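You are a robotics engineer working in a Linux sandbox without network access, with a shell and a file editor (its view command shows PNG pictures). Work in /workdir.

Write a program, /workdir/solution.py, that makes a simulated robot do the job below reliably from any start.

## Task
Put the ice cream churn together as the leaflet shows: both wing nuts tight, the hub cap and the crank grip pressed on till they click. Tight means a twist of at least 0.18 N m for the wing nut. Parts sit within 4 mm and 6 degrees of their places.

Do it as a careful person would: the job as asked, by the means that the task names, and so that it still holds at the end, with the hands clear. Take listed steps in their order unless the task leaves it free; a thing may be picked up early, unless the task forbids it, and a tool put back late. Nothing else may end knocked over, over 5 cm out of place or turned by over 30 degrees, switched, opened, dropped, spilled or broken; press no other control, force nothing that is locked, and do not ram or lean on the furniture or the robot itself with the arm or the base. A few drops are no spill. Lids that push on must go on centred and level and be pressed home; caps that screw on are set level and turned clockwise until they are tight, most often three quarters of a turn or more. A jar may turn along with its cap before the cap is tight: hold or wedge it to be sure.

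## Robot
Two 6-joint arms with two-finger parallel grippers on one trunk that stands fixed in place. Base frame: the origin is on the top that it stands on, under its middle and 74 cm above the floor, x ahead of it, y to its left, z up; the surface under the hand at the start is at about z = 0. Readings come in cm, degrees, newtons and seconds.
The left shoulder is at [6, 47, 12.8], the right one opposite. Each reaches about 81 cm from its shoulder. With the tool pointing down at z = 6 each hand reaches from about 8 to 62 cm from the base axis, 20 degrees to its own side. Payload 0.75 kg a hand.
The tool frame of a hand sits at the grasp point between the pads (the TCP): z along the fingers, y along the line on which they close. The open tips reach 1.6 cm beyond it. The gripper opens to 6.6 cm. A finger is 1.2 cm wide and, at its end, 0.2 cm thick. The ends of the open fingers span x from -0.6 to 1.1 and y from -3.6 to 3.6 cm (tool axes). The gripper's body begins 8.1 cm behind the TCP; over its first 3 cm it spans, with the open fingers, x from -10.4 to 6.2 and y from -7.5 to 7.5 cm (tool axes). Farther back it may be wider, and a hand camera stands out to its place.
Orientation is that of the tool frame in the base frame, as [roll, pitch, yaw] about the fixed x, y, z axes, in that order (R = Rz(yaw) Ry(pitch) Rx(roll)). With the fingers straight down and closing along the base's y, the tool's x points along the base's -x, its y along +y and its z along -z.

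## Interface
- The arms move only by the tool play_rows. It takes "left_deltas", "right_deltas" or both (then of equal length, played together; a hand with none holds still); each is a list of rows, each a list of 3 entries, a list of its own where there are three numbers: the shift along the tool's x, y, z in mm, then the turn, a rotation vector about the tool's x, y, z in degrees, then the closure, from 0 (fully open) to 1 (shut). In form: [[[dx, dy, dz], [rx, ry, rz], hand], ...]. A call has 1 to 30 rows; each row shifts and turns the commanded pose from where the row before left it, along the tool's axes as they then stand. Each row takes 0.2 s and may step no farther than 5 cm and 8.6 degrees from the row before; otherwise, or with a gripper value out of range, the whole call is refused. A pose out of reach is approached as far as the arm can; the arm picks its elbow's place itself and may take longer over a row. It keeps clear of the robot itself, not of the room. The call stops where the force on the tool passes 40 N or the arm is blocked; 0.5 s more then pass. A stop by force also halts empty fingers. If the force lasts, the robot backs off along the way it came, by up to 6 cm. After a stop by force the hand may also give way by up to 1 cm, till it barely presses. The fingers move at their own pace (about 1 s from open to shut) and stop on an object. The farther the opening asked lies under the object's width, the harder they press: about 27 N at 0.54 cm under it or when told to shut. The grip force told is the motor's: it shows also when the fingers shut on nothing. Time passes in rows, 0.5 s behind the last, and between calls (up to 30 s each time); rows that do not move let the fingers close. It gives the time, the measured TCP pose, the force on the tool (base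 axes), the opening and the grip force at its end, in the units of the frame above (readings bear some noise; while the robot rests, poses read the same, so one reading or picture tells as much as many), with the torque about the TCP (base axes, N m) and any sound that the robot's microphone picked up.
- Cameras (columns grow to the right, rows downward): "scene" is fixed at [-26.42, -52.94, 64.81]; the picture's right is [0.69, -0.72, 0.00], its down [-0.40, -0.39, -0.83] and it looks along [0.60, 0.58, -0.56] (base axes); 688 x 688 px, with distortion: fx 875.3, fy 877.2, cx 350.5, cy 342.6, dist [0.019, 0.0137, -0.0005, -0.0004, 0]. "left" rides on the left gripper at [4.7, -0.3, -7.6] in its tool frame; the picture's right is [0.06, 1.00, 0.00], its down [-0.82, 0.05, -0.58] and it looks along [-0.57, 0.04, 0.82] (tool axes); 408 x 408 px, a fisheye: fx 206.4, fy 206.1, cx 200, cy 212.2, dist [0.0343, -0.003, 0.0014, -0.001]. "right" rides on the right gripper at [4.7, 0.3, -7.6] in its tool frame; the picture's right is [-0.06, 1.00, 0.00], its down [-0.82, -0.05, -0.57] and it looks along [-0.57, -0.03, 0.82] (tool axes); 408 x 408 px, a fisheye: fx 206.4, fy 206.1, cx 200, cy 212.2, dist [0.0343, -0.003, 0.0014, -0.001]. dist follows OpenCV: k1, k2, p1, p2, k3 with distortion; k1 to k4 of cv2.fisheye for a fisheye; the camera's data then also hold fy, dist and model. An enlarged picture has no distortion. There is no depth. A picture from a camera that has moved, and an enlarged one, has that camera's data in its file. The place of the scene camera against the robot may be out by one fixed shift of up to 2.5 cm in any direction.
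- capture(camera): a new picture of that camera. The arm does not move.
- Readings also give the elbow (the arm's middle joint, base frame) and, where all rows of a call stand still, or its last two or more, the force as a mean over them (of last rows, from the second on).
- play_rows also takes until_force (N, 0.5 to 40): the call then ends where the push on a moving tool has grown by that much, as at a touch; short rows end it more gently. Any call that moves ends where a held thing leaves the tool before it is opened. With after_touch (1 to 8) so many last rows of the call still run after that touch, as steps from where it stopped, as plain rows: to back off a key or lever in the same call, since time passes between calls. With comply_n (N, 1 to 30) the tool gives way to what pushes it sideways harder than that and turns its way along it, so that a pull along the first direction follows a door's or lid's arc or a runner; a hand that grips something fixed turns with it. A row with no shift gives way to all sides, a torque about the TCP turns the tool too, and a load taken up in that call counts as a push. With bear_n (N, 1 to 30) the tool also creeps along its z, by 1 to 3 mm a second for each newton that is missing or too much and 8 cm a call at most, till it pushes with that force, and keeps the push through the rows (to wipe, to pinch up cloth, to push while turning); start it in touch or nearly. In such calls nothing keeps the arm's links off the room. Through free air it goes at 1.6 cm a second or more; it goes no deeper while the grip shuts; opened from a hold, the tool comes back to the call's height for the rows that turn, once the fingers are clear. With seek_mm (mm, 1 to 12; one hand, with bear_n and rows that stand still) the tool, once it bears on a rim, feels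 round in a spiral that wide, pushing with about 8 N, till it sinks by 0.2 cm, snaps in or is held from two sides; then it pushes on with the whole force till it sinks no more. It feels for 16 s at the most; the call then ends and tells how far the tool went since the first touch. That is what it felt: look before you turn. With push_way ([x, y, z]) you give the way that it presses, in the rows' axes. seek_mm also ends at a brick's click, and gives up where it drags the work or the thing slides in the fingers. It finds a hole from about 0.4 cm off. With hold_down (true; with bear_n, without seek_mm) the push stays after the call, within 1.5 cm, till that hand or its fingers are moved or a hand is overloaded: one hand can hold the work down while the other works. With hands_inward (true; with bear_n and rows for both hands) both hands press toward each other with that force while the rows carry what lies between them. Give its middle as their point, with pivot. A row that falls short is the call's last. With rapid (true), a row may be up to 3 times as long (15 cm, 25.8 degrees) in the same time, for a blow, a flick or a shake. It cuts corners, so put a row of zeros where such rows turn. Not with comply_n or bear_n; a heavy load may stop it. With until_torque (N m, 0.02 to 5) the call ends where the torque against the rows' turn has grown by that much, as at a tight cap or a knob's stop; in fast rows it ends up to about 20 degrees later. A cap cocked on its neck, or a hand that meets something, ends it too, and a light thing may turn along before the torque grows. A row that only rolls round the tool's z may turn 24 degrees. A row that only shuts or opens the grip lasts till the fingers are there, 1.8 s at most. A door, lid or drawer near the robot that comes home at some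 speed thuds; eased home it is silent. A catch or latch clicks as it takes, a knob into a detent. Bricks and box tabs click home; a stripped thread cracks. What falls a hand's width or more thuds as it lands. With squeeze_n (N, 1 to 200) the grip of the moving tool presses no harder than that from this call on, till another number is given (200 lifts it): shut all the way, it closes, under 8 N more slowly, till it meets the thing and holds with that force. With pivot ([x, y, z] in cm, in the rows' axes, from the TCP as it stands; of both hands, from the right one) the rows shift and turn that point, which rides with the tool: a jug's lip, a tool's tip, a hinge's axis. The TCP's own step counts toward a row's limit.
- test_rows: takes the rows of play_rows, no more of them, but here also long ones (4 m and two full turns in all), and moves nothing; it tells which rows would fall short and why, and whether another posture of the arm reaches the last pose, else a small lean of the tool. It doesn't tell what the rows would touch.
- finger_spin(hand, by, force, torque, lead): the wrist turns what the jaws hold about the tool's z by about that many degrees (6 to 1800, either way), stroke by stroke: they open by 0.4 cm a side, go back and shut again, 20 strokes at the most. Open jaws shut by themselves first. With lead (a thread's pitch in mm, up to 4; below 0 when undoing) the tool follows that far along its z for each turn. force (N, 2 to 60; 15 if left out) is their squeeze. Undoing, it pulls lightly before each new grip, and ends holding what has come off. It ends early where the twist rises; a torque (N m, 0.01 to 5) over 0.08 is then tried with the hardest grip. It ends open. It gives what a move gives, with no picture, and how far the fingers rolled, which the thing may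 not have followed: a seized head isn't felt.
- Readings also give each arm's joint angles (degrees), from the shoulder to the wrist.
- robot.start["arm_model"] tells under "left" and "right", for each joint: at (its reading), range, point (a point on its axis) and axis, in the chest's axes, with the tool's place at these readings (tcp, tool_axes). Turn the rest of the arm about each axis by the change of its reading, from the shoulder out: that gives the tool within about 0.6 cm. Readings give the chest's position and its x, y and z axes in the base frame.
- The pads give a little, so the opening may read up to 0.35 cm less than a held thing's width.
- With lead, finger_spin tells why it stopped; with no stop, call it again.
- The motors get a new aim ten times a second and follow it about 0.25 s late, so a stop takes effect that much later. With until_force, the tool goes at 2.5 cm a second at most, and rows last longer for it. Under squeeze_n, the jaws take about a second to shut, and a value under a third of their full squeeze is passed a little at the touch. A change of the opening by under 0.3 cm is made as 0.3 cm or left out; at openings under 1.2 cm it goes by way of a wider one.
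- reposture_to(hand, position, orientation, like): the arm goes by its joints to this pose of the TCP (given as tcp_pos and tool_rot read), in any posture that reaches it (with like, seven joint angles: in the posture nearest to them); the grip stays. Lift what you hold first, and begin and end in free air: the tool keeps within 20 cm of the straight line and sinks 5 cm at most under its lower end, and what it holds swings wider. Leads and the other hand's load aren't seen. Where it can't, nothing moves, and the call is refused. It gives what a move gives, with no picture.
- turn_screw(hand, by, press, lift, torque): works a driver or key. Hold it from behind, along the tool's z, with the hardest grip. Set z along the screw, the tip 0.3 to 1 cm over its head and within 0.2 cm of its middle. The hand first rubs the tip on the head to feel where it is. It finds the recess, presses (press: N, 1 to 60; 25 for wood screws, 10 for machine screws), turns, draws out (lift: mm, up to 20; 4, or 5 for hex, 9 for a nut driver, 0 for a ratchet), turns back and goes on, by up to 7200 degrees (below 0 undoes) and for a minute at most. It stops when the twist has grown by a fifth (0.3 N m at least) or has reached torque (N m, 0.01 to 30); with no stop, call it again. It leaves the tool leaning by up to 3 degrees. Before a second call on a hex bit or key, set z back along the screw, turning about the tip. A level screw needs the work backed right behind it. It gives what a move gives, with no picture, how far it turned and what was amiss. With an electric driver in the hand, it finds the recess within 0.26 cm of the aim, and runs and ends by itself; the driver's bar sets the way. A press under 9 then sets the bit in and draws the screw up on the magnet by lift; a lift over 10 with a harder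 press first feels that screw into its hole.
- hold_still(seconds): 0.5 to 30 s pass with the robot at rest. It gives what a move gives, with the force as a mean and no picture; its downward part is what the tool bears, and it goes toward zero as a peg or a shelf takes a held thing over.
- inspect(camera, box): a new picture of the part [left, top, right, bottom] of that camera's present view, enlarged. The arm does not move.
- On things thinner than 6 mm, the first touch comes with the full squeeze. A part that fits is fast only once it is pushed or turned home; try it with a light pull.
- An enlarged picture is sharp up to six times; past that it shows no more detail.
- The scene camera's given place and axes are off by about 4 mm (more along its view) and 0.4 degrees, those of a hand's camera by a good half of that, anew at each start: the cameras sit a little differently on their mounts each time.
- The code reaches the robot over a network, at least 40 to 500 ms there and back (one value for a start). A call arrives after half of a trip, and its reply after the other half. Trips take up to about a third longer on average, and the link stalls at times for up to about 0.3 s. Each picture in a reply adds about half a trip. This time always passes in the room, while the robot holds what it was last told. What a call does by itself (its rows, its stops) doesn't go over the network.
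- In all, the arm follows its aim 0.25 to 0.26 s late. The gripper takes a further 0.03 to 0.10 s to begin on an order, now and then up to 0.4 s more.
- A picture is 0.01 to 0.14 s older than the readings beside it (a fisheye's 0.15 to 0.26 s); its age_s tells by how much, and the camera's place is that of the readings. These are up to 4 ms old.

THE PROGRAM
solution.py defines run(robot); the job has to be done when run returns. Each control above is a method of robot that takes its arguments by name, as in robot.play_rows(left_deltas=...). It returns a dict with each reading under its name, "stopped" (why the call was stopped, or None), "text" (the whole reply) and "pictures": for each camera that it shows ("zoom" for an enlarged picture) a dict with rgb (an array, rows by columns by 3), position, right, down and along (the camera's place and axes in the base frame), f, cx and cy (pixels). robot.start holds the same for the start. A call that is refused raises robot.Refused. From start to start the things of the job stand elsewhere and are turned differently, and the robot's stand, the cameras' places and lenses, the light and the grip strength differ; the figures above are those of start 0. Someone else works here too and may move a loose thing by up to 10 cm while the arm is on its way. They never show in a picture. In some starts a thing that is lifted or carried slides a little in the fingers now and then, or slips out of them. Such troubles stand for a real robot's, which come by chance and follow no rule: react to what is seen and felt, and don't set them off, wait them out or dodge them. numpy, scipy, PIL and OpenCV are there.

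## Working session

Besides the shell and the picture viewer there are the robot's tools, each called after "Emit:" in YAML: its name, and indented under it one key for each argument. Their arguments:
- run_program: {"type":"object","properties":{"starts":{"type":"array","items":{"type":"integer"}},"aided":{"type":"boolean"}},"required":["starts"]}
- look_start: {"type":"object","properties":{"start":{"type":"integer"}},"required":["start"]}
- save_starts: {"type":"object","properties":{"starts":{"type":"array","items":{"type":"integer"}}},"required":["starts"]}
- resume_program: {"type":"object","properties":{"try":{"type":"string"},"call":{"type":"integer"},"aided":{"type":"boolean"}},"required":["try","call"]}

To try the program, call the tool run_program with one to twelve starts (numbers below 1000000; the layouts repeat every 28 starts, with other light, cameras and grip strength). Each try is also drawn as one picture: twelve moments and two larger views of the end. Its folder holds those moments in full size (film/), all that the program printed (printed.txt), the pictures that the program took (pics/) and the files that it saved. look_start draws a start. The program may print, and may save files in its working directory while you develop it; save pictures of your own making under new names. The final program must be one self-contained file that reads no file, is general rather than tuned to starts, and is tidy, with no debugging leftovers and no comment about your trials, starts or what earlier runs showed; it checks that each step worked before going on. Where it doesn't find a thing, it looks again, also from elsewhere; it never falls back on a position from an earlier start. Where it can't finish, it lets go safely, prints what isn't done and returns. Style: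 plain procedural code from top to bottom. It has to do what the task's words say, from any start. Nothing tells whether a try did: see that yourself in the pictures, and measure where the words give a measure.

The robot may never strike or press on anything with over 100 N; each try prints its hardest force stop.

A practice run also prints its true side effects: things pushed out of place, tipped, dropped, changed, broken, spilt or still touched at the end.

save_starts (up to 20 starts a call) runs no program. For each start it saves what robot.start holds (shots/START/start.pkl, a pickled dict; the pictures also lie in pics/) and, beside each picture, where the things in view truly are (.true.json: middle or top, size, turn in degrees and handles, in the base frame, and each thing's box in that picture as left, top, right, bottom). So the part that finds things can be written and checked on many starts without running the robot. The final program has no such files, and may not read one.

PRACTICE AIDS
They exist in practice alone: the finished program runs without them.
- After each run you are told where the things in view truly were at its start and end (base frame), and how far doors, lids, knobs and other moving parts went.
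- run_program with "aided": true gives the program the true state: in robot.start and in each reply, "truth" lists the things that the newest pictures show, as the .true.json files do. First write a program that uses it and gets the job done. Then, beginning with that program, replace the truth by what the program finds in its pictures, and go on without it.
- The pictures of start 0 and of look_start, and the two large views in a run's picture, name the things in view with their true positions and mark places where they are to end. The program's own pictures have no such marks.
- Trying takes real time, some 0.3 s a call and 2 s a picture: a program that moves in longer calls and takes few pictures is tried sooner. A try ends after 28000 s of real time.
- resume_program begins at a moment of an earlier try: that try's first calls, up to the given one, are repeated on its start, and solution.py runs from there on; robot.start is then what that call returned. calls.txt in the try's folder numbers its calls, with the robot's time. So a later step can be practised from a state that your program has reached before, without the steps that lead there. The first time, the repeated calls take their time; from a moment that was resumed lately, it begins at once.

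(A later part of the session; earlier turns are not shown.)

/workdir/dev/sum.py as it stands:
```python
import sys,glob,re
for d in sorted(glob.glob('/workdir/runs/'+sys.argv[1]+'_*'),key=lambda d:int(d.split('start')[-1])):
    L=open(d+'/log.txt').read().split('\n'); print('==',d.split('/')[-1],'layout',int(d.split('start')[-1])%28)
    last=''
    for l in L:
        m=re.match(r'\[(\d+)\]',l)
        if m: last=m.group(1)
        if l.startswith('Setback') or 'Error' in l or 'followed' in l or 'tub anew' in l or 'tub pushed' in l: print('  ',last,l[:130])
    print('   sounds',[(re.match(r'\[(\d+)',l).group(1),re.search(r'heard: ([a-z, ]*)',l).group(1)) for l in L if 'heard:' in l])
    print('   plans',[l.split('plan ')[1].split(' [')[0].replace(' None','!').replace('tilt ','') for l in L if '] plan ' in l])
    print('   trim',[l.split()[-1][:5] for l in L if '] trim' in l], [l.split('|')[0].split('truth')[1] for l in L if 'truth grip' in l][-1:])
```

Emit:
run_program:
  starts: [110,111,112,113,114,115,116,117,118]

```text
start 110: the program ran to its end; ended at 1424 s after 1016 calls; force stops 0; side effects: none; picture: runs/048_start110/film.png
truly, at the start (base frame, cm): churn tub middle [25.6, -0.6, 8.8], turned -6.0 degrees; freezer can middle [16.0, 33.2, 5.8], turned -25.0 degrees; dasher middle [25.8, 13.8, 9.0], turned 3.0 degrees; can lid middle [30.9, 28.5, 1.2], turned 97.0 degrees; churn bridge middle [48.6, -27.5, 0.6], turned -174.0 degrees; brass bush middle [50.2, -7.7, 1.1], turned 9.0 degrees; churn crank middle [4.4, -20.2, 1.4], turned -83.0 degrees; wing nut middle [35.8, 15.6, 0.8], turned 66.0 degrees; wing nut middle [24.5, -18.8, 0.8], turned -97.0 degrees; hub cap middle [19.8, -19.9, 0.9], turned 138.0 degrees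; crank grip middle [38.9, -0.9, 1.2], turned 86.0 degrees; ice cream churn leaflet middle [62.7, 5.0, 13.3], turned -90.0 degrees; dasher block middle [41.8, 29.5, 1.2], turned -90.0 degrees; pump collar middle [37.8, -49.0, 1.7], turned -90.0 degrees; dosing cup middle [28.3, -56.0, 2.6], turned -90.0 degrees; square pump jar middle [39.8, -58.0, 5.3], turned -84.0 degrees
truly, at the end (base frame, cm): churn tub middle [26.0, -1.0, 8.8], turned -14.0 degrees; freezer can middle [26.1, -1.0, 7.6], turned -36.0 degrees; can lid middle [26.1, -1.0, 14.0], turned 49.0 degrees; churn bridge middle [26.0, -1.0, 16.2], turned 165.0 degrees; brass bush middle [26.0, -0.9, 16.8], turned 70.0 degrees; churn crank middle [23.8, -0.3, 19.1], turned 166.0 degrees; wing nut middle [18.0, 1.0, 17.8], turned 46.0 degrees; wing nut middle [33.9, -3.1, 17.8], turned 155.0 degrees; hub cap middle [26.1, -1.0, 20.1], turned 141.0 degrees; crank grip middle [21.1, 0.3, 20.5], turned 128.0 degrees; pump stand middle [32.3, -75.0, 1.5], turned -90.0 degrees; dosing cup middle [28.3, -56.0, 2.6], turned -90.0 degrees; square pump jar middle [39.8, -58.0, 5.3], turned -84.0 degrees; pump collar middle [37.8, -49.0, 1.7], turned -90.0 degrees
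Setback with the bridge: stopped in row 7 (right hand): the held thing left the tool; the commanded pose is now the measured one.
The churn is together.

start 111: the program ran to its end; ended at 1718 s after 987 calls; force stops 0; side effects: none; picture: runs/048_start111/film.png
truly, at the start (base frame, cm): churn tub middle [31.3, 0.4, 8.8], turned 9.0 degrees; freezer can middle [12.9, 32.8, 5.8], turned -134.0 degrees; dasher middle [16.1, 3.0, 9.0], turned 59.0 degrees; can lid middle [22.9, 17.4, 1.2], turned -108.0 degrees; churn bridge middle [29.8, -23.2, 0.6], turned -132.0 degrees; brass bush middle [32.4, 27.2, 1.1], turned 79.0 degrees; churn crank middle [12.0, -25.0, 1.4], turned -167.0 degrees; wing nut middle [22.7, -35.1, 0.8], turned -11.0 degrees; wing nut middle [24.3, -11.6, 0.8], turned -30.0 degrees; hub cap middle [16.7, -19.6, 0.9], turned -128.0 degrees; crank grip middle [6.3, -17.6, 1.2], turned -143.0 degrees; dasher block middle [37.9, 29.6, 1.2], turned -82.0 degrees; pump collar middle [32.8, -54.0, 1.7], turned -90.0 degrees; dosing cup middle [23.3, -61.0, 2.6], turned -90.0 degrees; square pump jar middle [34.8, -63.0, 5.3], turned -84.0 degrees
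truly, at the end (base frame, cm): churn tub middle [31.3, 0.5, 8.8], turned 10.0 degrees; freezer can middle [31.5, 0.6, 7.6], turned -123.0 degrees; can lid middle [31.5, 0.5, 13.9], turned -145.0 degrees; churn bridge middle [31.4, 0.5, 16.2], turned 10.0 degrees; brass bush middle [31.4, 0.5, 16.8], turned 26.0 degrees; churn crank middle [29.0, 0.2, 19.1], turned -172.0 degrees; wing nut middle [39.4, 2.0, 17.8], turned -50.0 degrees; wing nut middle [23.3, -0.9, 17.8], turned -38.0 degrees; hub cap middle [31.4, 0.5, 20.1], turned 152.0 degrees; crank grip middle [26.3, -0.1, 20.5], turned -40.0 degrees; dosing cup middle [23.3, -61.0, 2.6], turned -90.0 degrees; pump stand middle [27.3, -80.0, 1.5], turned -90.0 degrees; square pump jar middle [34.8, -63.0, 5.3], turned -84.0 degrees; pump collar middle [32.8, -54.0, 1.7], turned -90.0 degrees; pump barrel middle [34.8, -94.0, 6.1], turned -90.0 degrees
The churn is together.

start 112: the program ran to its end; ended at 1435 s after 939 calls; force stops 0; side effects: none; picture: runs/048_start112/film.png
truly, at the start (base frame, cm): churn tub middle [18.2, 3.6, 8.8], turned -101.0 degrees; freezer can middle [18.9, 22.7, 5.8], turned 106.0 degrees; dasher middle [21.3, 32.6, 9.0], turned 75.0 degrees; can lid middle [32.7, 47.0, 1.2], turned 127.0 degrees; churn bridge middle [30.9, -17.5, 0.6], turned -90.0 degrees; brass bush middle [42.4, -5.4, 1.1], turned 62.0 degrees; churn crank middle [34.3, 7.0, 1.4], turned -81.0 degrees; wing nut middle [10.4, -13.3, 0.8], turned 101.0 degrees; wing nut middle [29.9, -31.1, 0.8], turned -150.0 degrees; hub cap middle [46.0, -20.8, 0.9], turned 79.0 degrees; crank grip middle [30.8, -3.4, 1.2], turned 109.0 degrees; dasher block middle [36.8, 29.5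, 1.2], turned -90.0 degrees; ice cream churn leaflet middle [56.8, 7.0, 13.3], turned -93.0 degrees
truly, at the end (base frame, cm): churn tub middle [18.1, 3.7, 8.8], turned -101.0 degrees; freezer can middle [18.1, 3.8, 7.6], turned 100.0 degrees; can lid middle [18.1, 3.7, 13.9], turned 58.0 degrees; churn bridge middle [18.1, 3.7, 16.2], turned -101.0 degrees; brass bush middle [18.1, 3.7, 16.8], turned 107.0 degrees; churn crank middle [17.7, 1.4, 19.1], turned -101.0 degrees; wing nut middle [16.5, -4.4, 17.8], turned 153.0 degrees; wing nut middle [19.8, 11.7, 17.8], turned 168.0 degrees; hub cap middle [18.1, 3.7, 20.1], turned 124.0 degrees; crank grip middle [17.1, -1.3, 20.5], turned -119.0 degrees; pump stand middle [27.3, -75.0, 1.5], turned -90.0 degrees; dosing cup middle [23.3, -56.0, 2.6], turned -90.0 degrees; square pump jar middle [34.8, -58.0, 5.3], turned -84.0 degrees; pump barrel middle [34.8, -89.0, 6.1], turned -90.0 degrees; pump collar middle [32.8, -49.0, 1.7], turned -90.0 degrees; drying block middle [34.8, -96.0, 1.7], turned -90.0 degrees
The churn is together.

start 113: the program ran to its end; ended at 1668 s after 1001 calls; force stops 0; side effects: none; picture: runs/048_start113/film.png
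truly, at the start (base frame, cm): churn tub middle [30.8, 10.3, 8.8], turned -105.0 degrees; freezer can middle [19.1, 55.0, 5.8], turned 12.0 degrees; dasher middle [30.8, 26.4, 9.0], turned -61.0 degrees; can lid middle [16.5, 33.5, 1.2], turned 77.0 degrees; churn bridge middle [44.0, 11.4, 0.6], turned -86.0 degrees; brass bush middle [47.5, 7.9, 1.1], turned 93.0 degrees; churn crank middle [37.6, -8.3, 1.4], turned 114.0 degrees; wing nut middle [14.2, 13.7, 0.8], turned -101.0 degrees; wing nut middle [38.2, -24.8, 0.8], turned -106.0 degrees; hub cap middle [16.8, 8.1, 0.9], turned -15.0 degrees; crank grip middle [13.3, 2.5, 1.2], turned 110.0 degrees; dasher block middle [41.8, 39.5, 1.2], turned -90.0 degrees; ice cream churn leaflet middle [61.3, 14.9, 13.3], turned -87.0 degrees; pump collar middle [37.8, -39.0, 1.7], turned -90.0 degrees; dosing cup middle [28.3, -46.0, 2.6], turned -90.0 degrees; square pump jar middle [39.8, -48.0, 5.3], turned -84.0 degrees
truly, at the end (base frame, cm): churn tub middle [30.8, 10.4, 8.8], turned -104.0 degrees; freezer can middle [30.7, 10.3, 7.6], turned -69.0 degrees; can lid middle [30.7, 10.3, 14.1], turned -60.0 degrees; churn bridge middle [30.7, 10.4, 16.2], turned -104.0 degrees; brass bush middle [30.6, 10.4, 16.8], turned 91.0 degrees; churn crank middle [31.3, 12.7, 19.2], turned 76.0 degrees; wing nut middle [32.7, 18.4, 17.8], turned -49.0 degrees; wing nut middle [28.8, 2.4, 17.8], turned -163.0 degrees; hub cap middle [30.7, 10.4, 20.1], turned -6.0 degrees; crank grip middle [31.9, 15.3, 20.6], turned -112.0 degrees; pump stand middle [32.3, -65.0, 1.5], turned -90.0 degrees; pump barrel middle [39.8, -79.0, 6.1], turned -90.0 degrees; dosing cup middle [28.3, -46.0, 2.6], turned -90.0 degrees;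 drying block middle [39.8, -86.0, 1.7], turned -90.0 degrees; square pump jar middle [39.8, -48.0, 5.3], turned -84.0 degrees
Setback with the can: stopped in row 8 (left hand): the held thing left the tool; the commanded pose is now the measured one.
Setback with the grip: stopped in row 6 (right hand): the held thing left the tool; the commanded pose is now the measured one.
The churn is together.

start 114: the program ran to its end; ended at 2477 s after 1853 calls; force stops 7, the hardest at 58 N; side effects: none; picture: runs/048_start114/film.png
truly, at the start (base frame, cm): churn tub middle [25.1, 25.5, 8.8], turned 92.0 degrees; freezer can middle [21.5, 62.5, 5.8], turned 155.0 degrees; dasher middle [31.7, 44.4, 9.0], turned 77.0 degrees; can lid middle [12.3, 32.4, 1.2], turned 90.0 degrees; churn bridge middle [44.0, -1.3, 0.6], turned -91.0 degrees; brass bush middle [42.8, 35.5, 1.1], turned -171.0 degrees; churn crank middle [13.5, -6.0, 1.4], turned 109.0 degrees; wing nut middle [43.0, 17.2, 0.8], turned 156.0 degrees; wing nut middle [30.8, 3.6, 0.8], turned -170.0 degrees; hub cap middle [49.3, 12.9, 0.9], turned 103.0 degrees; crank grip middle [28.6, 9.3, 1.2], turned -8.0 degrees; dasher block middle [41.8, 49.5, 1.2], turned -90.0 degrees; square pump jar middle [39.8, -38.0, 5.3], turned -84.0 degrees; pump stand middle [32.3, -55.0, 1.5], turned -90.0 degrees; dosing cup middle [28.3, -36.0, 2.6], turned -90.0 degrees; pump barrel middle [39.8, -69.0, 6.1], turned -90.0 degrees
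truly, at the end (base frame, cm): churn tub middle [25.3, 25.6, 8.8], turned 91.0 degrees; freezer can middle [25.2, 25.6, 7.6], turned 63.0 degrees; can lid middle [25.3, 25.6, 13.9], turned 143.0 degrees; churn bridge middle [25.3, 25.6, 16.2], turned -89.0 degrees; brass bush middle [25.4, 25.6, 16.8], turned 160.0 degrees; churn crank middle [27.3, 27.0, 19.2], turned 35.0 degrees; wing nut middle [25.1, 33.8, 17.8], turned 88.0 degrees; wing nut middle [25.5, 17.4, 17.8], turned -163.0 degrees; hub cap middle [25.3, 25.6, 20.1], turned 16.0 degrees; crank grip middle [30.3, 27.8, 21.8], turned 135.0 degrees; pump barrel middle [39.8, -69.0, 6.1], turned -90.0 degrees; pump stand middle [32.3, -55.0, 1.5], turned -90.0 degrees; pump plunger middle [39.8, -78.5, 6.0], turned -90.0 degrees; drying block middle [39.8, -76.0, 1.7], turned -90.0 degrees
he grip is not as it was.
Setback with the grip: the fingers missed the grip.
Setback with the grip: the grip is nowhere to be seen.
Setback with the grip: the grip is nowhere to be seen.
Setback with the grip: stopped in row 17 (right hand): the force on the tool passed its limit at 45 N (the readings are from after the stop); the commanded pose is now the measured one.
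Setback with the grip: stopped in row 9 (right hand): the force on the tool passed its limit at 44 N (the readings are from after the stop); the commanded pose is now the measured one.
Setback with the grip: stopped in row 5 (right hand): the force on the tool passed its limit at 58 N (the readings are from after the stop); the commanded pose is now the measured one.
Setback with the grip: stopped in row 7 (right hand): the force on the tool passed its limit at 49 N (the readings are from after the stop); the commanded pose is now the measured one.
Setback with the grip: stopped in row 7 (right hand): the force on the tool passed its limit at 58 N (the readings are from after the stop); the commanded pose is now the measured one.
Setback with the grip: stopped in row 5 (right hand): the force on the tool passed its limit at 54 N (the readings are from after the stop); the commanded pose is now the measured one.
Setback with the grip: stopped in row 7 (right hand): the force on the tool passed its limit at 51 N (the readings are from after the stop); the commanded pose is now the measured one.
Not done: grip.

start 115: the program ran to its end; ended at 1807 s after 1132 calls; force stops 0; side effects: none; picture: runs/048_start115/film.png
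truly, at the start (base frame, cm): churn tub middle [29.8, 0.8, 8.8], turned -81.0 degrees; freezer can middle [17.0, 34.8, 5.8], turned -71.0 degrees; dasher middle [46.2, 37.1, 9.0], turned 122.0 degrees; can lid middle [12.1, 0.9, 1.2], turned 59.0 degrees; churn bridge middle [10.2, -17.4, 0.6], turned -118.0 degrees; brass bush middle [13.2, 22.2, 1.1], turned 5.0 degrees; churn crank middle [24.3, -42.8, 1.4], turned 45.0 degrees; wing nut middle [27.9, -23.9, 0.8], turned -52.0 degrees; wing nut middle [10.6, -34.2, 0.8], turned -123.0 degrees; hub cap middle [34.2, -20.1, 0.9], turned -47.0 degrees; crank grip middle [22.6, -16.6, 1.2], turned -27.0 degrees; ice cream churn leaflet middle [56.7, 2.1, 13.3], turned -89.0 degrees; pump collar middle [32.8, -54.0, 1.7], turned -90.0 degrees; dasher block middle [36.8, 24.5, 1.2], turned -90.0 degrees; square pump jar middle [34.8, -63.0, 5.3], turned -84.0 degrees; dosing cup middle [23.3, -61.0, 2.6], turned -90.0 degrees
truly, at the end (base frame, cm): churn tub middle [29.8, 0.9, 8.8], turned -81.0 degrees; freezer can middle [29.8, 1.0, 7.6], turned -89.0 degrees; can lid middle [29.9, 0.9, 13.9], turned 140.0 degrees; churn bridge middle [29.9, 0.9, 16.2], turned -81.0 degrees; brass bush middle [29.9, 0.9, 16.8], turned 21.0 degrees; churn crank middle [30.3, -1.4, 19.1], turned -78.0 degrees; wing nut middle [28.5, 9.0, 17.8], turned 131.0 degrees; wing nut middle [31.2, -7.2, 17.8], turned -35.0 degrees; hub cap middle [29.9, 1.0, 20.1], turned -74.0 degrees; crank grip middle [30.9, -4.1, 20.5], turned -92.0 degrees; dosing cup middle [23.3, -61.0, 2.6], turned -90.0 degrees; pump stand middle [27.3, -80.0, 1.5], turned -90.0 degrees; square pump jar middle [34.8, -63.0, 5.3], turned -84.0 degrees; pump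 collar middle [32.8, -54.0, 1.7], turned -90.0 degrees
Setback with the second nut: the hand does not get to the second nut.
Setback with the second nut: the second nut has slid in the fingers.
The churn is together.

start 116: the program ran to its end; ended at 1763 s after 967 calls; force stops 1, the hardest at 40 N; side effects: none; picture: runs/048_start116/film.png
truly, at the start (base frame, cm): churn tub middle [29.3, 5.2, 8.8], turned -98.0 degrees; freezer can middle [48.0, 43.6, 5.8], turned 25.0 degrees; dasher middle [47.7, 14.9, 9.0], turned -156.0 degrees; can lid middle [29.8, 25.1, 1.2], turned -176.0 degrees; churn bridge middle [42.7, -20.4, 0.6], turned -112.0 degrees; brass bush middle [21.3, 29.8, 1.1], turned 39.0 degrees; churn crank middle [16.2, -2.1, 1.4], turned -9.0 degrees; wing nut middle [48.2, -1.0, 0.8], turned -59.0 degrees; wing nut middle [16.5, 3.2, 0.8], turned 9.0 degrees; hub cap middle [21.2, -28.4, 0.9], turned -144.0 degrees; crank grip middle [30.9, -22.3, 1.2], turned -7.0 degrees; dasher block middle [41.8, 29.5, 1.2], turned -90.0 degrees; ice cream churn leaflet middle [62.7, 5.0, 13.3], turned -90.0 degrees; pump collar middle [37.8, -49.0, 1.7], turned -90.0 degrees
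truly, at the end (base frame, cm): churn tub middle [29.3, 5.1, 8.8], turned -99.0 degrees; freezer can middle [29.2, 5.1, 7.6], turned -34.0 degrees; can lid middle [29.3, 5.1, 14.0], turned 163.0 degrees; churn bridge middle [29.3, 5.2, 16.2], turned -98.0 degrees; brass bush middle [29.2, 5.2, 16.8], turned 5.0 degrees; churn crank middle [29.6, 7.6, 19.1], turned 82.0 degrees; wing nut middle [28.0, -3.0, 17.8], turned -142.0 degrees; wing nut middle [30.5, 13.3, 17.8], turned 7.0 degrees; hub cap middle [29.2, 5.3, 20.2], turned 146.0 degrees; crank grip middle [29.9, 10.3, 20.5], turned -86.0 degrees; pump stand middle [32.3, -75.0, 1.5], turned -90.0 degrees; dosing cup middle [28.3, -56.0, 2.6], turned -90.0 degrees; square pump jar middle [39.8, -58.0, 5.3], turned -84.0 degrees; pump collar middle [37.8, -49.0, 1.7], turned -90.0 degrees
Setback with the first nut: stopped in row 4 (right hand): the force on the tool passed its limit at 40 N (the readings are from after the stop); the commanded pose is now the measured one.
The churn is together.

start 117: the program ran to its end; ended at 1485 s after 1035 calls; force stops 0; side effects: none; picture: runs/048_start117/film.png
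truly, at the start (base frame, cm): churn tub middle [32.9, -18.9, 8.8], turned 100.0 degrees; freezer can middle [17.4, 30.2, 5.8], turned 62.0 degrees; dasher middle [36.8, 1.6, 9.0], turned 96.0 degrees; can lid middle [32.0, 16.0, 1.2], turned 169.0 degrees; churn bridge middle [49.1, -36.1, 0.6], turned 100.0 degrees; brass bush middle [48.2, -1.8, 1.1], turned 161.0 degrees; churn crank middle [17.6, -6.3, 1.4], turned 81.0 degrees; wing nut middle [25.6, -38.9, 0.8], turned -115.0 degrees; wing nut middle [19.6, -31.3, 0.8], turned 75.0 degrees; hub cap middle [40.1, -35.0, 0.9], turned 56.0 degrees; crank grip middle [42.6, -3.4, 1.2], turned 90.0 degrees; pump collar middle [37.8, -59.0, 1.7], turned -90.0 degrees; dasher block middle [41.8, 19.5, 1.2], turned -90.0 degrees; dosing cup middle [28.3, -66.0, 2.6], turned -90.0 degrees; square pump jar middle [39.8, -68.0, 5.3], turned -84.0 degrees; ice cream churn leaflet middle [63.6, -9.0, 13.3], turned -90.0 degrees
truly, at the end (base frame, cm): churn tub middle [32.9, -18.9, 8.8], turned 101.0 degrees; freezer can middle [33.0, -19.0, 7.6], turned 23.0 degrees; dasher middle [32.9, -19.1, 11.2], turned 102.0 degrees; can lid middle [33.0, -19.1, 14.1], turned 156.0 degrees; churn bridge middle [33.0, -19.0, 16.2], turned 101.0 degrees; brass bush middle [32.9, -19.0, 16.8], turned 159.0 degrees; churn crank middle [32.5, -16.7, 19.1], turned 102.0 degrees; wing nut middle [34.4, -27.0, 17.8], turned 115.0 degrees; wing nut middle [31.4, -10.9, 17.8], turned 71.0 degrees; hub cap middle [32.9, -19.1, 20.1], turned 134.0 degrees; crank grip middle [31.9, -14.1, 20.5], turned -109.0 degrees; dosing cup middle [28.3, -66.0, 2.6], turned -90.0 degrees; pump stand middle [32.3, -85.0, 1.5], turned -90.0 degrees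; square pump jar middle [39.8, -68.0, 5.3], turned -84.0 degrees; pump collar middle [37.8, -59.0, 1.7], turned -90.0 degrees; pump barrel middle [39.8, -99.0, 6.1], turned -90.0 degrees
Setback with the dasher: the dasher has slid in the fingers.
Setback with the bush: stopped in row 7 (right hand): the held thing left the tool; the commanded pose is now the measured one.
The churn is together.

start 118: the program ran to its end; ended at 1553 s after 1105 calls; force stops 0; side effects: none; picture: runs/048_start118/film.png
truly, at the start (base frame, cm): churn tub middle [22.2, 3.7, 8.8], turned 174.0 degrees; freezer can middle [20.4, 36.8, 5.8], turned -116.0 degrees; dasher middle [29.6, 22.8, 9.0], turned 17.0 degrees; can lid middle [39.3, 8.1, 1.2], turned -177.0 degrees; churn bridge middle [43.7, -20.3, 0.6], turned -109.0 degrees; brass bush middle [41.9, 16.4, 1.1], turned -156.0 degrees; churn crank middle [29.3, -14.7, 1.4], turned 147.0 degrees; wing nut middle [21.7, 22.7, 0.8], turned 168.0 degrees; wing nut middle [19.6, -14.7, 0.8], turned 146.0 degrees; hub cap middle [20.2, -7.8, 0.9], turned 14.0 degrees; crank grip middle [44.0, -0.9, 1.2], turned -51.0 degrees; ice cream churn leaflet middle [61.0, 2.6, 13.3], turned -87.0 degrees; dasher block middle [41.8, 29.5, 1.2], turned -90.0 degrees; pump collar middle [37.8, -49.0, 1.7], turned -90.0 degrees
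truly, at the end (base frame, cm): churn tub middle [22.1, 3.7, 8.8], turned 173.0 degrees; freezer can middle [22.2, 3.7, 7.6], turned -161.0 degrees; can lid middle [22.2, 3.6, 14.0], turned -176.0 degrees; churn bridge middle [22.2, 3.7, 16.2], turned 173.0 degrees; brass bush middle [22.2, 3.6, 16.8], turned -96.0 degrees; churn crank middle [19.8, 3.8, 19.1], turned 175.0 degrees; wing nut middle [14.0, 4.7, 17.8], turned 55.0 degrees; wing nut middle [30.3, 2.8, 17.8], turned -50.0 degrees; hub cap middle [22.2, 3.6, 20.1], turned -52.0 degrees; crank grip middle [17.1, 4.0, 20.5], turned 24.0 degrees; pump stand middle [32.3, -75.0, 1.5], turned -90.0 degrees; dosing cup middle [28.3, -56.0, 2.6], turned -90.0 degrees; square pump jar middle [39.8, -58.0, 5.3], turned -84.0 degrees; pump barrel middle [39.8, -89.0, 6.1], turned -90.0 degrees; pump collar middle [37.8, -49.0, 1.7], turned -90.0 degrees
Setback with the second nut: stopped in row 7 (right hand): the held thing left the tool; the commanded pose is now the measured one.
Setback with the second nut: the second nut is not as it was.
The churn is together.
```

```bash
cd /workdir; python dev/sum.py 048 | grep -v plans | cut -c1-220
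```

```text
== 048_start110 layout 26
   234 Setback with the bridge: stopped in row 7 (right hand): the held thing left the tool; the commanded pose is now the measured one.
   275 [275]   tub anew 0
   281 [281]   tub anew 0
   298 [298]   tub anew 0
   324 [324]   tub anew 0
   sounds [('842', 'snap'), ('960', 'pop'), ('961', 'snap'), ('962', 'snap')]
   trim ['-0.08'] []
== 048_start111 layout 27
   sounds [('909', 'snap'), ('978', 'snap')]
   trim ['-2.31'] []
== 048_start112 layout 0
   sounds [('855', 'snap'), ('930', 'snap')]
   trim ['0.415'] []
== 048_start113 layout 1
   68 Setback with the can: stopped in row 8 (left hand): the held thing left the tool; the commanded pose is now the measured one.
   860 Setback with the grip: stopped in row 6 (right hand): the held thing left the tool; the commanded pose is now the measured one.
   sounds [('831', 'snap'), ('860', 'thud'), ('952', 'pop'), ('953', 'snap'), ('972', 'snap')]
   trim ['3.960', '0.568'] []
== 048_start114 layout 2
   935 Setback with the grip: the grip is not on its seat.
   941 Setback with the grip: the grip is not as it was.
   950 Setback with the grip: the fingers missed the grip.
   1253 Setback with the grip: the grip is nowhere to be seen.
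   1548 Setback with the grip: the grip is nowhere to be seen.
   1838 Setback with the grip: stopped in row 17 (right hand): the force on the tool passed its limit at 45 N (the readings are from after
   1842 Setback with the grip: stopped in row 9 (right hand): the force on the tool passed its limit at 44 N (the readings are from after 
   1844 Setback with the grip: stopped in row 5 (right hand): the force on the tool passed its limit at 58 N (the readings are from after 
   1846 Setback with the grip: stopped in row 7 (right hand): the force on the tool passed its limit at 49 N (the readings are from after 
   1848 Setback with the grip: stopped in row 7 (right hand): the force on the tool passed its limit at 58 N (the readings are from after 
   1850 Setback with the grip: stopped in row 5 (right hand): the force on the tool passed its limit at 54 N (the readings are from after 
   1852 Setback with the grip: stopped in row 7 (right hand): the force on the tool passed its limit at 51 N (the readings are from after 
   sounds [('864', 'snap')]
   trim [] []
== 048_start115 layout 3
   653 Setback with the second nut: the hand does not get to the second nut.
   676 Setback with the second nut: the second nut has slid in the fingers.
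   sounds [('996', 'snap'), ('1077', 'snap, pop'), ('1099', 'snap')]
   trim ['2.751', '1.675'] []
== 048_start116 layout 4
   343 Setback with the first nut: stopped in row 4 (right hand): the force on the tool passed its limit at 40 N (the readings are from a
   sounds [('885', 'snap'), ('958', 'snap')]
   trim ['1.001'] []
== 048_start117 layout 5
   175 Setback with the dasher: the dasher has slid in the fingers.
   382 Setback with the bush: stopped in row 7 (right hand): the held thing left the tool; the commanded pose is now the measured one.
   sounds [('959', 'snap'), ('1027', 'snap')]
   trim ['1.185'] []
== 048_start118 layout 6
   609 Setback with the second nut: stopped in row 7 (right hand): the held thing left the tool; the commanded pose is now the measured o
   634 Setback with the second nut: the second nut is not as it was.
   sounds [('982', 'snap'), ('1059', 'pop'), ('1062', 'snap'), ('1094', 'snap')]
   trim ['1.334'] []
```

View /workdir/runs/048_start114/film.png

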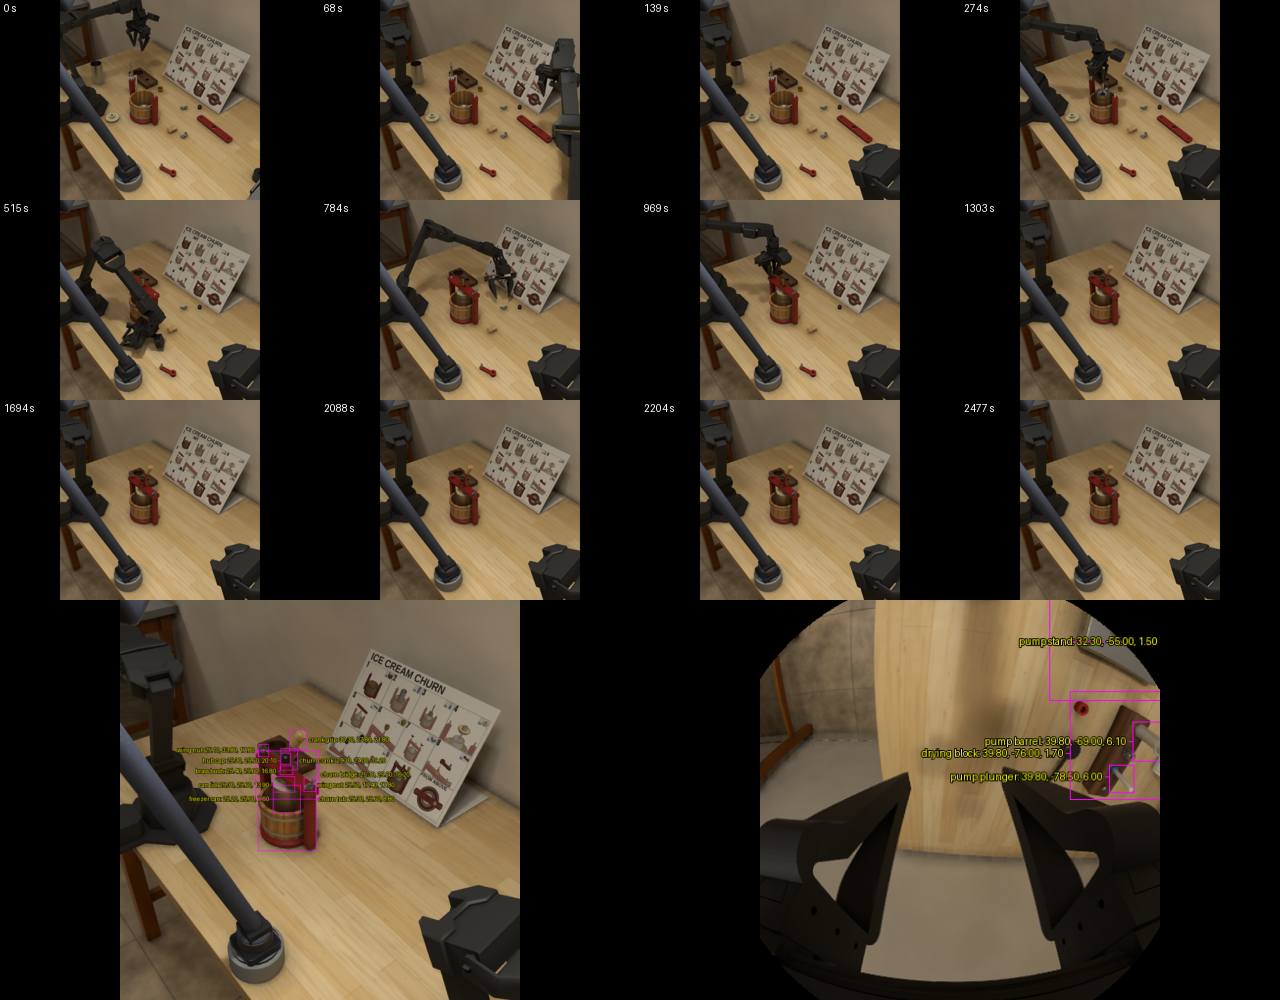

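```bash
cd /workdir; L=runs/048_start114/log.txt; awk -F'[][]' '/^Setback/ || ($2>=900 && $2<=990)' $L | grep -v '^Setback.*stopped' | cut -c1-190 | head -120; grep -n "on churn" $L | cut -c1-200
```

```text
[903]    lined [0.09 0.08 0.04]
[907]    lined [ 0.1  -0.12  0.07]
[908]    sink 1.80 [0.09 0.05 0.17] 4.05
[909]    sink 1.20 [0.42 0.28 0.52] 13.68
[910]    felt round 1.7172185514369223 -> 1.3291067890049821
[911]    sink 0.73 [0.27 0.14 0.48] 14.52
[911]   stopped at 1.2067586323143242
[915]   pic 349 scene f3228 tub 0.70
[918]   pic 350 left camera f206 tub 0.78 bridge 0.83 block 0.75 crank 0.65 second nut 0.75 cap 0.67 grip 0.50
[918]   pic 351 left camera f661 tub 0.68 bridge 0.84 crank 0.66 second nut 0.65 grip 0.33
[918]   pic 352 scene f5560 block 0.77 bridge 0.83 crank 0.69 second nut 0.74 bush 0.79 cap 0.78 grip 0.34
[919]   pic 353 left camera f332 
[919]   caught up grip 0
[920]   pic 354 scene f4953 grip 0.64
[920]   caught up grip 0.6396909972597612
[920]   seated? grip [-0.26 -0.26  1.27] lean 2.1 turn 1.0
[920] == checkpoint grip on sim 1220 s, real 1850 s
[920] stance left (np.float64(-134.05478600241761), 0) -90
[925]   pic 355 scene f3218 tub 0.71
[928]   pic 356 left camera f206 tub 0.76 bridge 0.67 block 0.76 crank 0.44 second nut 0.68 bush 0.62 cap 0.70 grip 0.44
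[928]   pic 357 left camera f630 tub 0.69 bridge 0.71 crank 0.51 second nut 0.72 bush 0.66 cap 0.78 grip 0.29
[928]   pic 358 scene f5560 block 0.36 bridge 0.69 crank 0.48 bush 0.81 cap 0.79 grip 0.34
[929]   pic 359 left camera f380 
[929]   caught up grip 0
[930]   pic 360 scene f4953 grip 0.45
[930]   caught up grip 0.44898322425746295
[932]   pic 361 scene f3218 tub 0.71
[935]   pic 362 left camera f206 tub 0.72 bridge 0.68 block 0.74 crank 0.46 second nut 0.66 bush 0.62 cap 0.72 grip 0.56
[935]   pic 363 left camera f628 tub 0.68 bridge 0.72 crank 0.34 second nut 0.70 bush 0.67 cap 0.78 grip 0.41
[935]   pic 364 scene f5560 block 0.33 bridge 0.63 crank 0.52 second nut 0.70 bush 0.82 cap 0.77 grip 0.26
[935]   seated? grip [-0.14 -0.14 -0.16] lean 17.2 turn -2.5
Setback with the grip: the grip is not on its seat.
[935] plan grip left tilt 0 None at [0.  0.  2.8] 
[940]   pic 365 left camera f206 bridge 0.70 tub 0.77 block 0.78 crank 0.59 grip 0.35
[940]   pic 366 left camera f694 tub 0.66 bridge 0.68 crank 0.48 grip 0.22
[940]   pic 367 scene f5560 block 0.28 bridge 0.68 crank 0.46 grip 0.30
[941]   pic 368 left camera f206 grip 0.59
[941]   caught up grip 0.5945266841679885
Setback with the grip: the grip is not as it was.
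[941] plan grip left tilt 20 None at [0.03 0.   2.81] 
[946]   pic 369 left camera f206 tub 0.78 bridge 0.72 block 0.80 crank 0.35 grip 0.58
[946]   pic 370 left camera f703 bridge 0.71 crank 0.15 grip 0.39
[946]   pic 371 scene f5556 tub 0.74 block 0.60 bridge 0.80 crank 0.40 grip 0.34
[950]   pic 372 left camera f206 tub 0.78 bridge 0.71 block 0.79 crank 0.30 grip 0.51
[950]   pic 373 left camera f587 bridge 0.71 crank 0.18 grip 0.41
Setback with the grip: the fingers missed the grip.
[958]   pic 374 scene f3218 tub 0.71
[963]   pic 375 left camera f206 tub 0.76 bridge 0.75 block 0.81 crank 0.41
[963]   pic 376 left camera f462 tub 0.75 bridge 0.82 crank 0.32
[968]   pic 377 left camera f206 bridge 0.80 tub 0.75 block 0.79 crank 0.36
[968]   pic 378 left camera f371 tub 0.75 bridge 0.84 block 0.74 crank 0.33
[969]   on churn? grip 0.4805011944984799 [ 4.41 -1.21 -3.04] 3.9976534376196042
[969]   pic 379
[969]   pic 380
[969]   pic 381
[971]   pic 382 scene f928 tub 0.75 block 0.61 bridge 0.77 crank 0.35
[972]   recognise scene [50.4 54.   0.5] grip 0.00
[972]   pic 383
[973]   recognise scene [52.8 56.8  0.5] grip 0.00
[973]   pic 384
[976]   pic 385 left camera f206 bridge 0.78 tub 0.76 block 0.79 crank 0.26
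[977]   recognise left camera [48.  28.   0.5] grip 0.00
[977]   pic 386
[978]   recognise left camera [ 69.6 -42.    0.5] grip 0.00
[978]   pic 387
[981]   pic 388 left camera f206 tub 0.74 bridge 0.72 block 0.65 crank 0.37
[982]   recognise left camera [50.4 50.   0.5] grip 0.00
[982]   pic 389
[983]   recognise left camera [ 69.6 -34.4   0.5] grip 0.00
[983]   pic 390
[986]   pic 391 left camera f206 tub 0.76 block 0.79
[989]   pic 392 left camera f206 tub 0.75 bridge 0.77 block 0.77
[990]   recognise left camera [32.4 33.2  0.5] grip 0.00
[990]   pic 393
Setback with the grip: the grip is nowhere to be seen.
Setback with the grip: the grip is nowhere to be seen.
671:[969]   on churn? grip 0.4805011944984799 [ 4.41 -1.21 -3.04] 3.9976534376196042
1094:[1266]   on churn? grip 0.49098181127115287 [ 3.42 -2.   -3.18] 53.02126446283258
1515:[1561]   on churn? grip 0.47467463709028607 [ 4.92 -1.26  1.97] 175.89680371988277
```

```bash
cd /workdir; L=runs/048_start114/log.txt; awk -F'[][]' '($2>=1815 && $2<=1860)' $L | cut -c1-330 | head -60; cat dev/m.py; ls runs/048_start114 | head -40
```

```text
[1815]   recognise right camera [ 58.4 -54.8   0.5] grip 0.00
[1815]   pic 1026
[1816]   recognise right camera [ 40.8 -60.4   0.5] grip 0.00
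[1816]   pic 1027
[1817]   recognise right camera [ 63.6 -56.    0.5] grip 0.00
[1817]   pic 1028
[1818]   recognise right camera [ 54.8 -60.4   0.5] grip 0.00
[1818]   pic 1029
[1819]   recognise right camera [ 42.8 -67.2   0.5] grip 0.00
[1819]   pic 1030
[1820]   askew? right [ 61.2 -37.2   0.5] grip 0.53 120.68290202359017
[1820]   pic 1031
[1821]   askew? right [ 63.3  -38.22   1.88] grip 0.64 62.598032058321174
[1821]   pic 1032
[1822]   askew? right [ 57.2 -42.    0.5] grip 0.43 128.2134321031244
[1822]   pic 1033
[1823]   askew? right [ 61.2 -50.4   0.5] grip 0.41 63.84177335562653
[1823]   pic 1034
[1826]   pic 1035 right camera f206 
[1827]   recognise right camera [ 38.  -28.    0.5] grip 0.00
[1827]   pic 1036
[1828]   recognise right camera [ 27.6 -33.6   0.5] grip 0.00
[1828]   pic 1037
[1829]   recognise right camera [ 26.4 -37.2   0.5] grip 0.00
[1829]   pic 1038
[1830]   recognise right camera [ 30.  -37.6   0.5] grip 0.00
[1830]   pic 1039
[1831]   recognise right camera [ 55.6 -38.4   0.5] grip 0.00
[1831]   pic 1040
[1832]   recognise right camera [ 64.4 -34.    0.5] grip 0.00
[1832]   pic 1041
[1833]   recognise right camera [ 58.8 -40.4   0.5] grip 0.00
[1833]   pic 1042
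[1834]   recognise right camera [ 68.  -36.8   0.5] grip 0.00
[1834]   pic 1043
[1835]   recognise right camera [ 40.8 -50.4   0.5] grip 0.00
[1835]   pic 1044
[1836]   recognise right camera [ 62.8 -44.    0.5] grip 0.59
[1836]   pic 1045
[1836] plan grip right tilt 45 (array([26.,  0.,  0.]), 0) at [0.07 0.   2.83] 
[1838] play_rows stopped: stopped in row 17 (right hand): the force on the tool passed its limit at 45 N (the readings are from after the stop); the commanded pose is now the measured one ['stops so far: 1, the hardest at 45 N', 'stopped in row 17 (right hand): the force on the tool passed its limit at 45 N (the readings are fro
[1839] play_rows stopped: None ['stops so far: 1, the hardest at 45 N'] {}
[1840] play_rows stopped: None ['stops so far: 1, the hardest at 45 N'] {}
[1840] plan grip right tilt 45 (array([26.,  0.,  0.]), 0) at [0.07 0.   2.83] 
[1841] play_rows stopped: None ['stops so far: 1, the hardest at 45 N'] {}
[1842] play_rows stopped: stopped in row 9 (right hand): the force on the tool passed its limit at 44 N (the readings are from after the stop); the commanded pose is now the measured one ['stops so far: 2, the hardest at 45 N', 'stopped in row 9 (right hand): the force on the tool passed its limit at 44 N (the readings are from 
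[1842] plan grip right tilt 45 (array([26.,  0.,  0.]), 0) at [0.07 0.   2.83] 
[1843] play_rows stopped: None ['stops so far: 2, the hardest at 45 N'] {}
[1844] play_rows stopped: stopped in row 5 (right hand): the force on the tool passed its limit at 58 N (the readings are from after the stop); the commanded pose is now the measured one ['stops so far: 3, the hardest at 58 N', 'stopped in row 5 (right hand): the force on the tool passed its limit at 58 N (the readings are from 
[1844] plan grip right tilt 45 (array([26.,  0.,  0.]), 0) at [0.07 0.   2.83] 
[1845] play_rows stopped: None ['stops so far: 3, the hardest at 58 N'] {}
[1846] play_rows stopped: stopped in row 7 (right hand): the force on the tool passed its limit at 49 N (the readings are from after the stop); the commanded pose is now the measured one ['stops so far: 4, the hardest at 58 N', 'stopped in row 7 (right hand): the force on the tool passed its limit at 49 N (the readings are from 
[1846] plan grip right tilt 45 (array([26.,  0.,  0.]), 0) at [0.07 0.   2.83] 
[1847] play_rows stopped: None ['stops so far: 4, the hardest at 58 N'] {}
[1848] play_rows stopped: stopped in row 7 (right hand): the force on the tool passed its limit at 58 N (the readings are from after the stop); the commanded pose is now the measured one ['stops so far: 5, the hardest at 58 N', 'stopped in row 7 (right hand): the force on the tool passed its limit at 58 N (the readings are from 
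[1848] plan grip right tilt 45 (array([26.,  0.,  0.]), 0) at [0.07 0.   2.83] 
[1849] play_rows stopped: None ['stops so far: 5, the hardest at 58 N'] {}
[1850] play_rows stopped: stopped in row 5 (right hand): the force on the tool passed its limit at 54 N (the readings are from after the stop); the commanded pose is now the measured one ['stops so far: 6, the hardest at 58 N', 'stopped in row 5 (right hand): the force on the tool passed its limit at 54 N (the readings are from 
[1850] plan grip right tilt 45 (array([26.,  0.,  0.]), 0) at [0.07 0.   2.83] 
[1851] play_rows stopped: None ['stops so far: 6, the hardest at 58 N'] {}
import sys,glob; sys.path.insert(0,'/workdir'); import mont
run=sorted(glob.glob('/workdir/runs/'+sys.argv[1]+'*'))[-1] if sys.argv[1]!='-' else sorted(glob.glob('/workdir/runs/*'))[-1]
fs=[f'{run}/looks/{int(a):03d}.jpg' for a in sys.argv[4:]]
mont.mont(fs,'/workdir/pics/a.png',int(sys.argv[2]),int(sys.argv[3]))
calls.txt
ck_bridge_done.pkl
ck_bridge_on.pkl
ck_bush_done.pkl
ck_bush_on.pkl
ck_can_done.pkl
ck_can_on.pkl
ck_cap_done.pkl
ck_cap_on.pkl
ck_crank_done.pkl
ck_crank_on.pkl
ck_dasher_done.pkl
ck_dasher_on.pkl
ck_end.pkl
ck_first_nut_done.pkl
ck_first_nut_on.pkl
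ck_grip_on.pkl
ck_lid_done.pkl
ck_lid_on.pkl
ck_second_nut_done.pkl
ck_second_nut_on.pkl
ck_survey.pkl
film
film.png
log.txt
looks
pics
printed.txt
solution.py
```

```bash
cd /workdir; L=runs/048_start114/log.txt; awk -F'[][]' '($2>=884 && $2<=912)' $L | cut -c1-190; python dev/m.py 048_start114 4 400 347 348 351 352 353 354 357 358 360 363 364 366
```

```text
[885]   held 2.34
[888]   pic 341 left camera f206 grip 0.87
[888]   pic 342 left camera f486 grip 0.87
[888]   pic 343 scene f5553 grip 0.84
[889]   pic 344 scene f3228 tub 0.82
[893]   pic 345 scene f3218 tub 0.70
[896]   pic 346 left camera f206 tub 0.80 bridge 0.82 block 0.74 crank 0.78 grip 0.83 second nut 0.76
[896]   pic 347 left camera f654 tub 0.69 bridge 0.84 crank 0.77 grip 0.85 second nut 0.67 bush 0.84
[896]   pic 348 scene f5560 block 0.76 bridge 0.83 crank 0.67 bush 0.81 cap 0.79
[899]    lined [ 0.06 -0.07 -0.08]
[903]    lined [0.09 0.08 0.04]
[907]    lined [ 0.1  -0.12  0.07]
[908]    sink 1.80 [0.09 0.05 0.17] 4.05
[909]    sink 1.20 [0.42 0.28 0.52] 13.68
[910]    felt round 1.7172185514369223 -> 1.3291067890049821
[911]    sink 0.73 [0.27 0.14 0.48] 14.52
[911]   stopped at 1.2067586323143242
```

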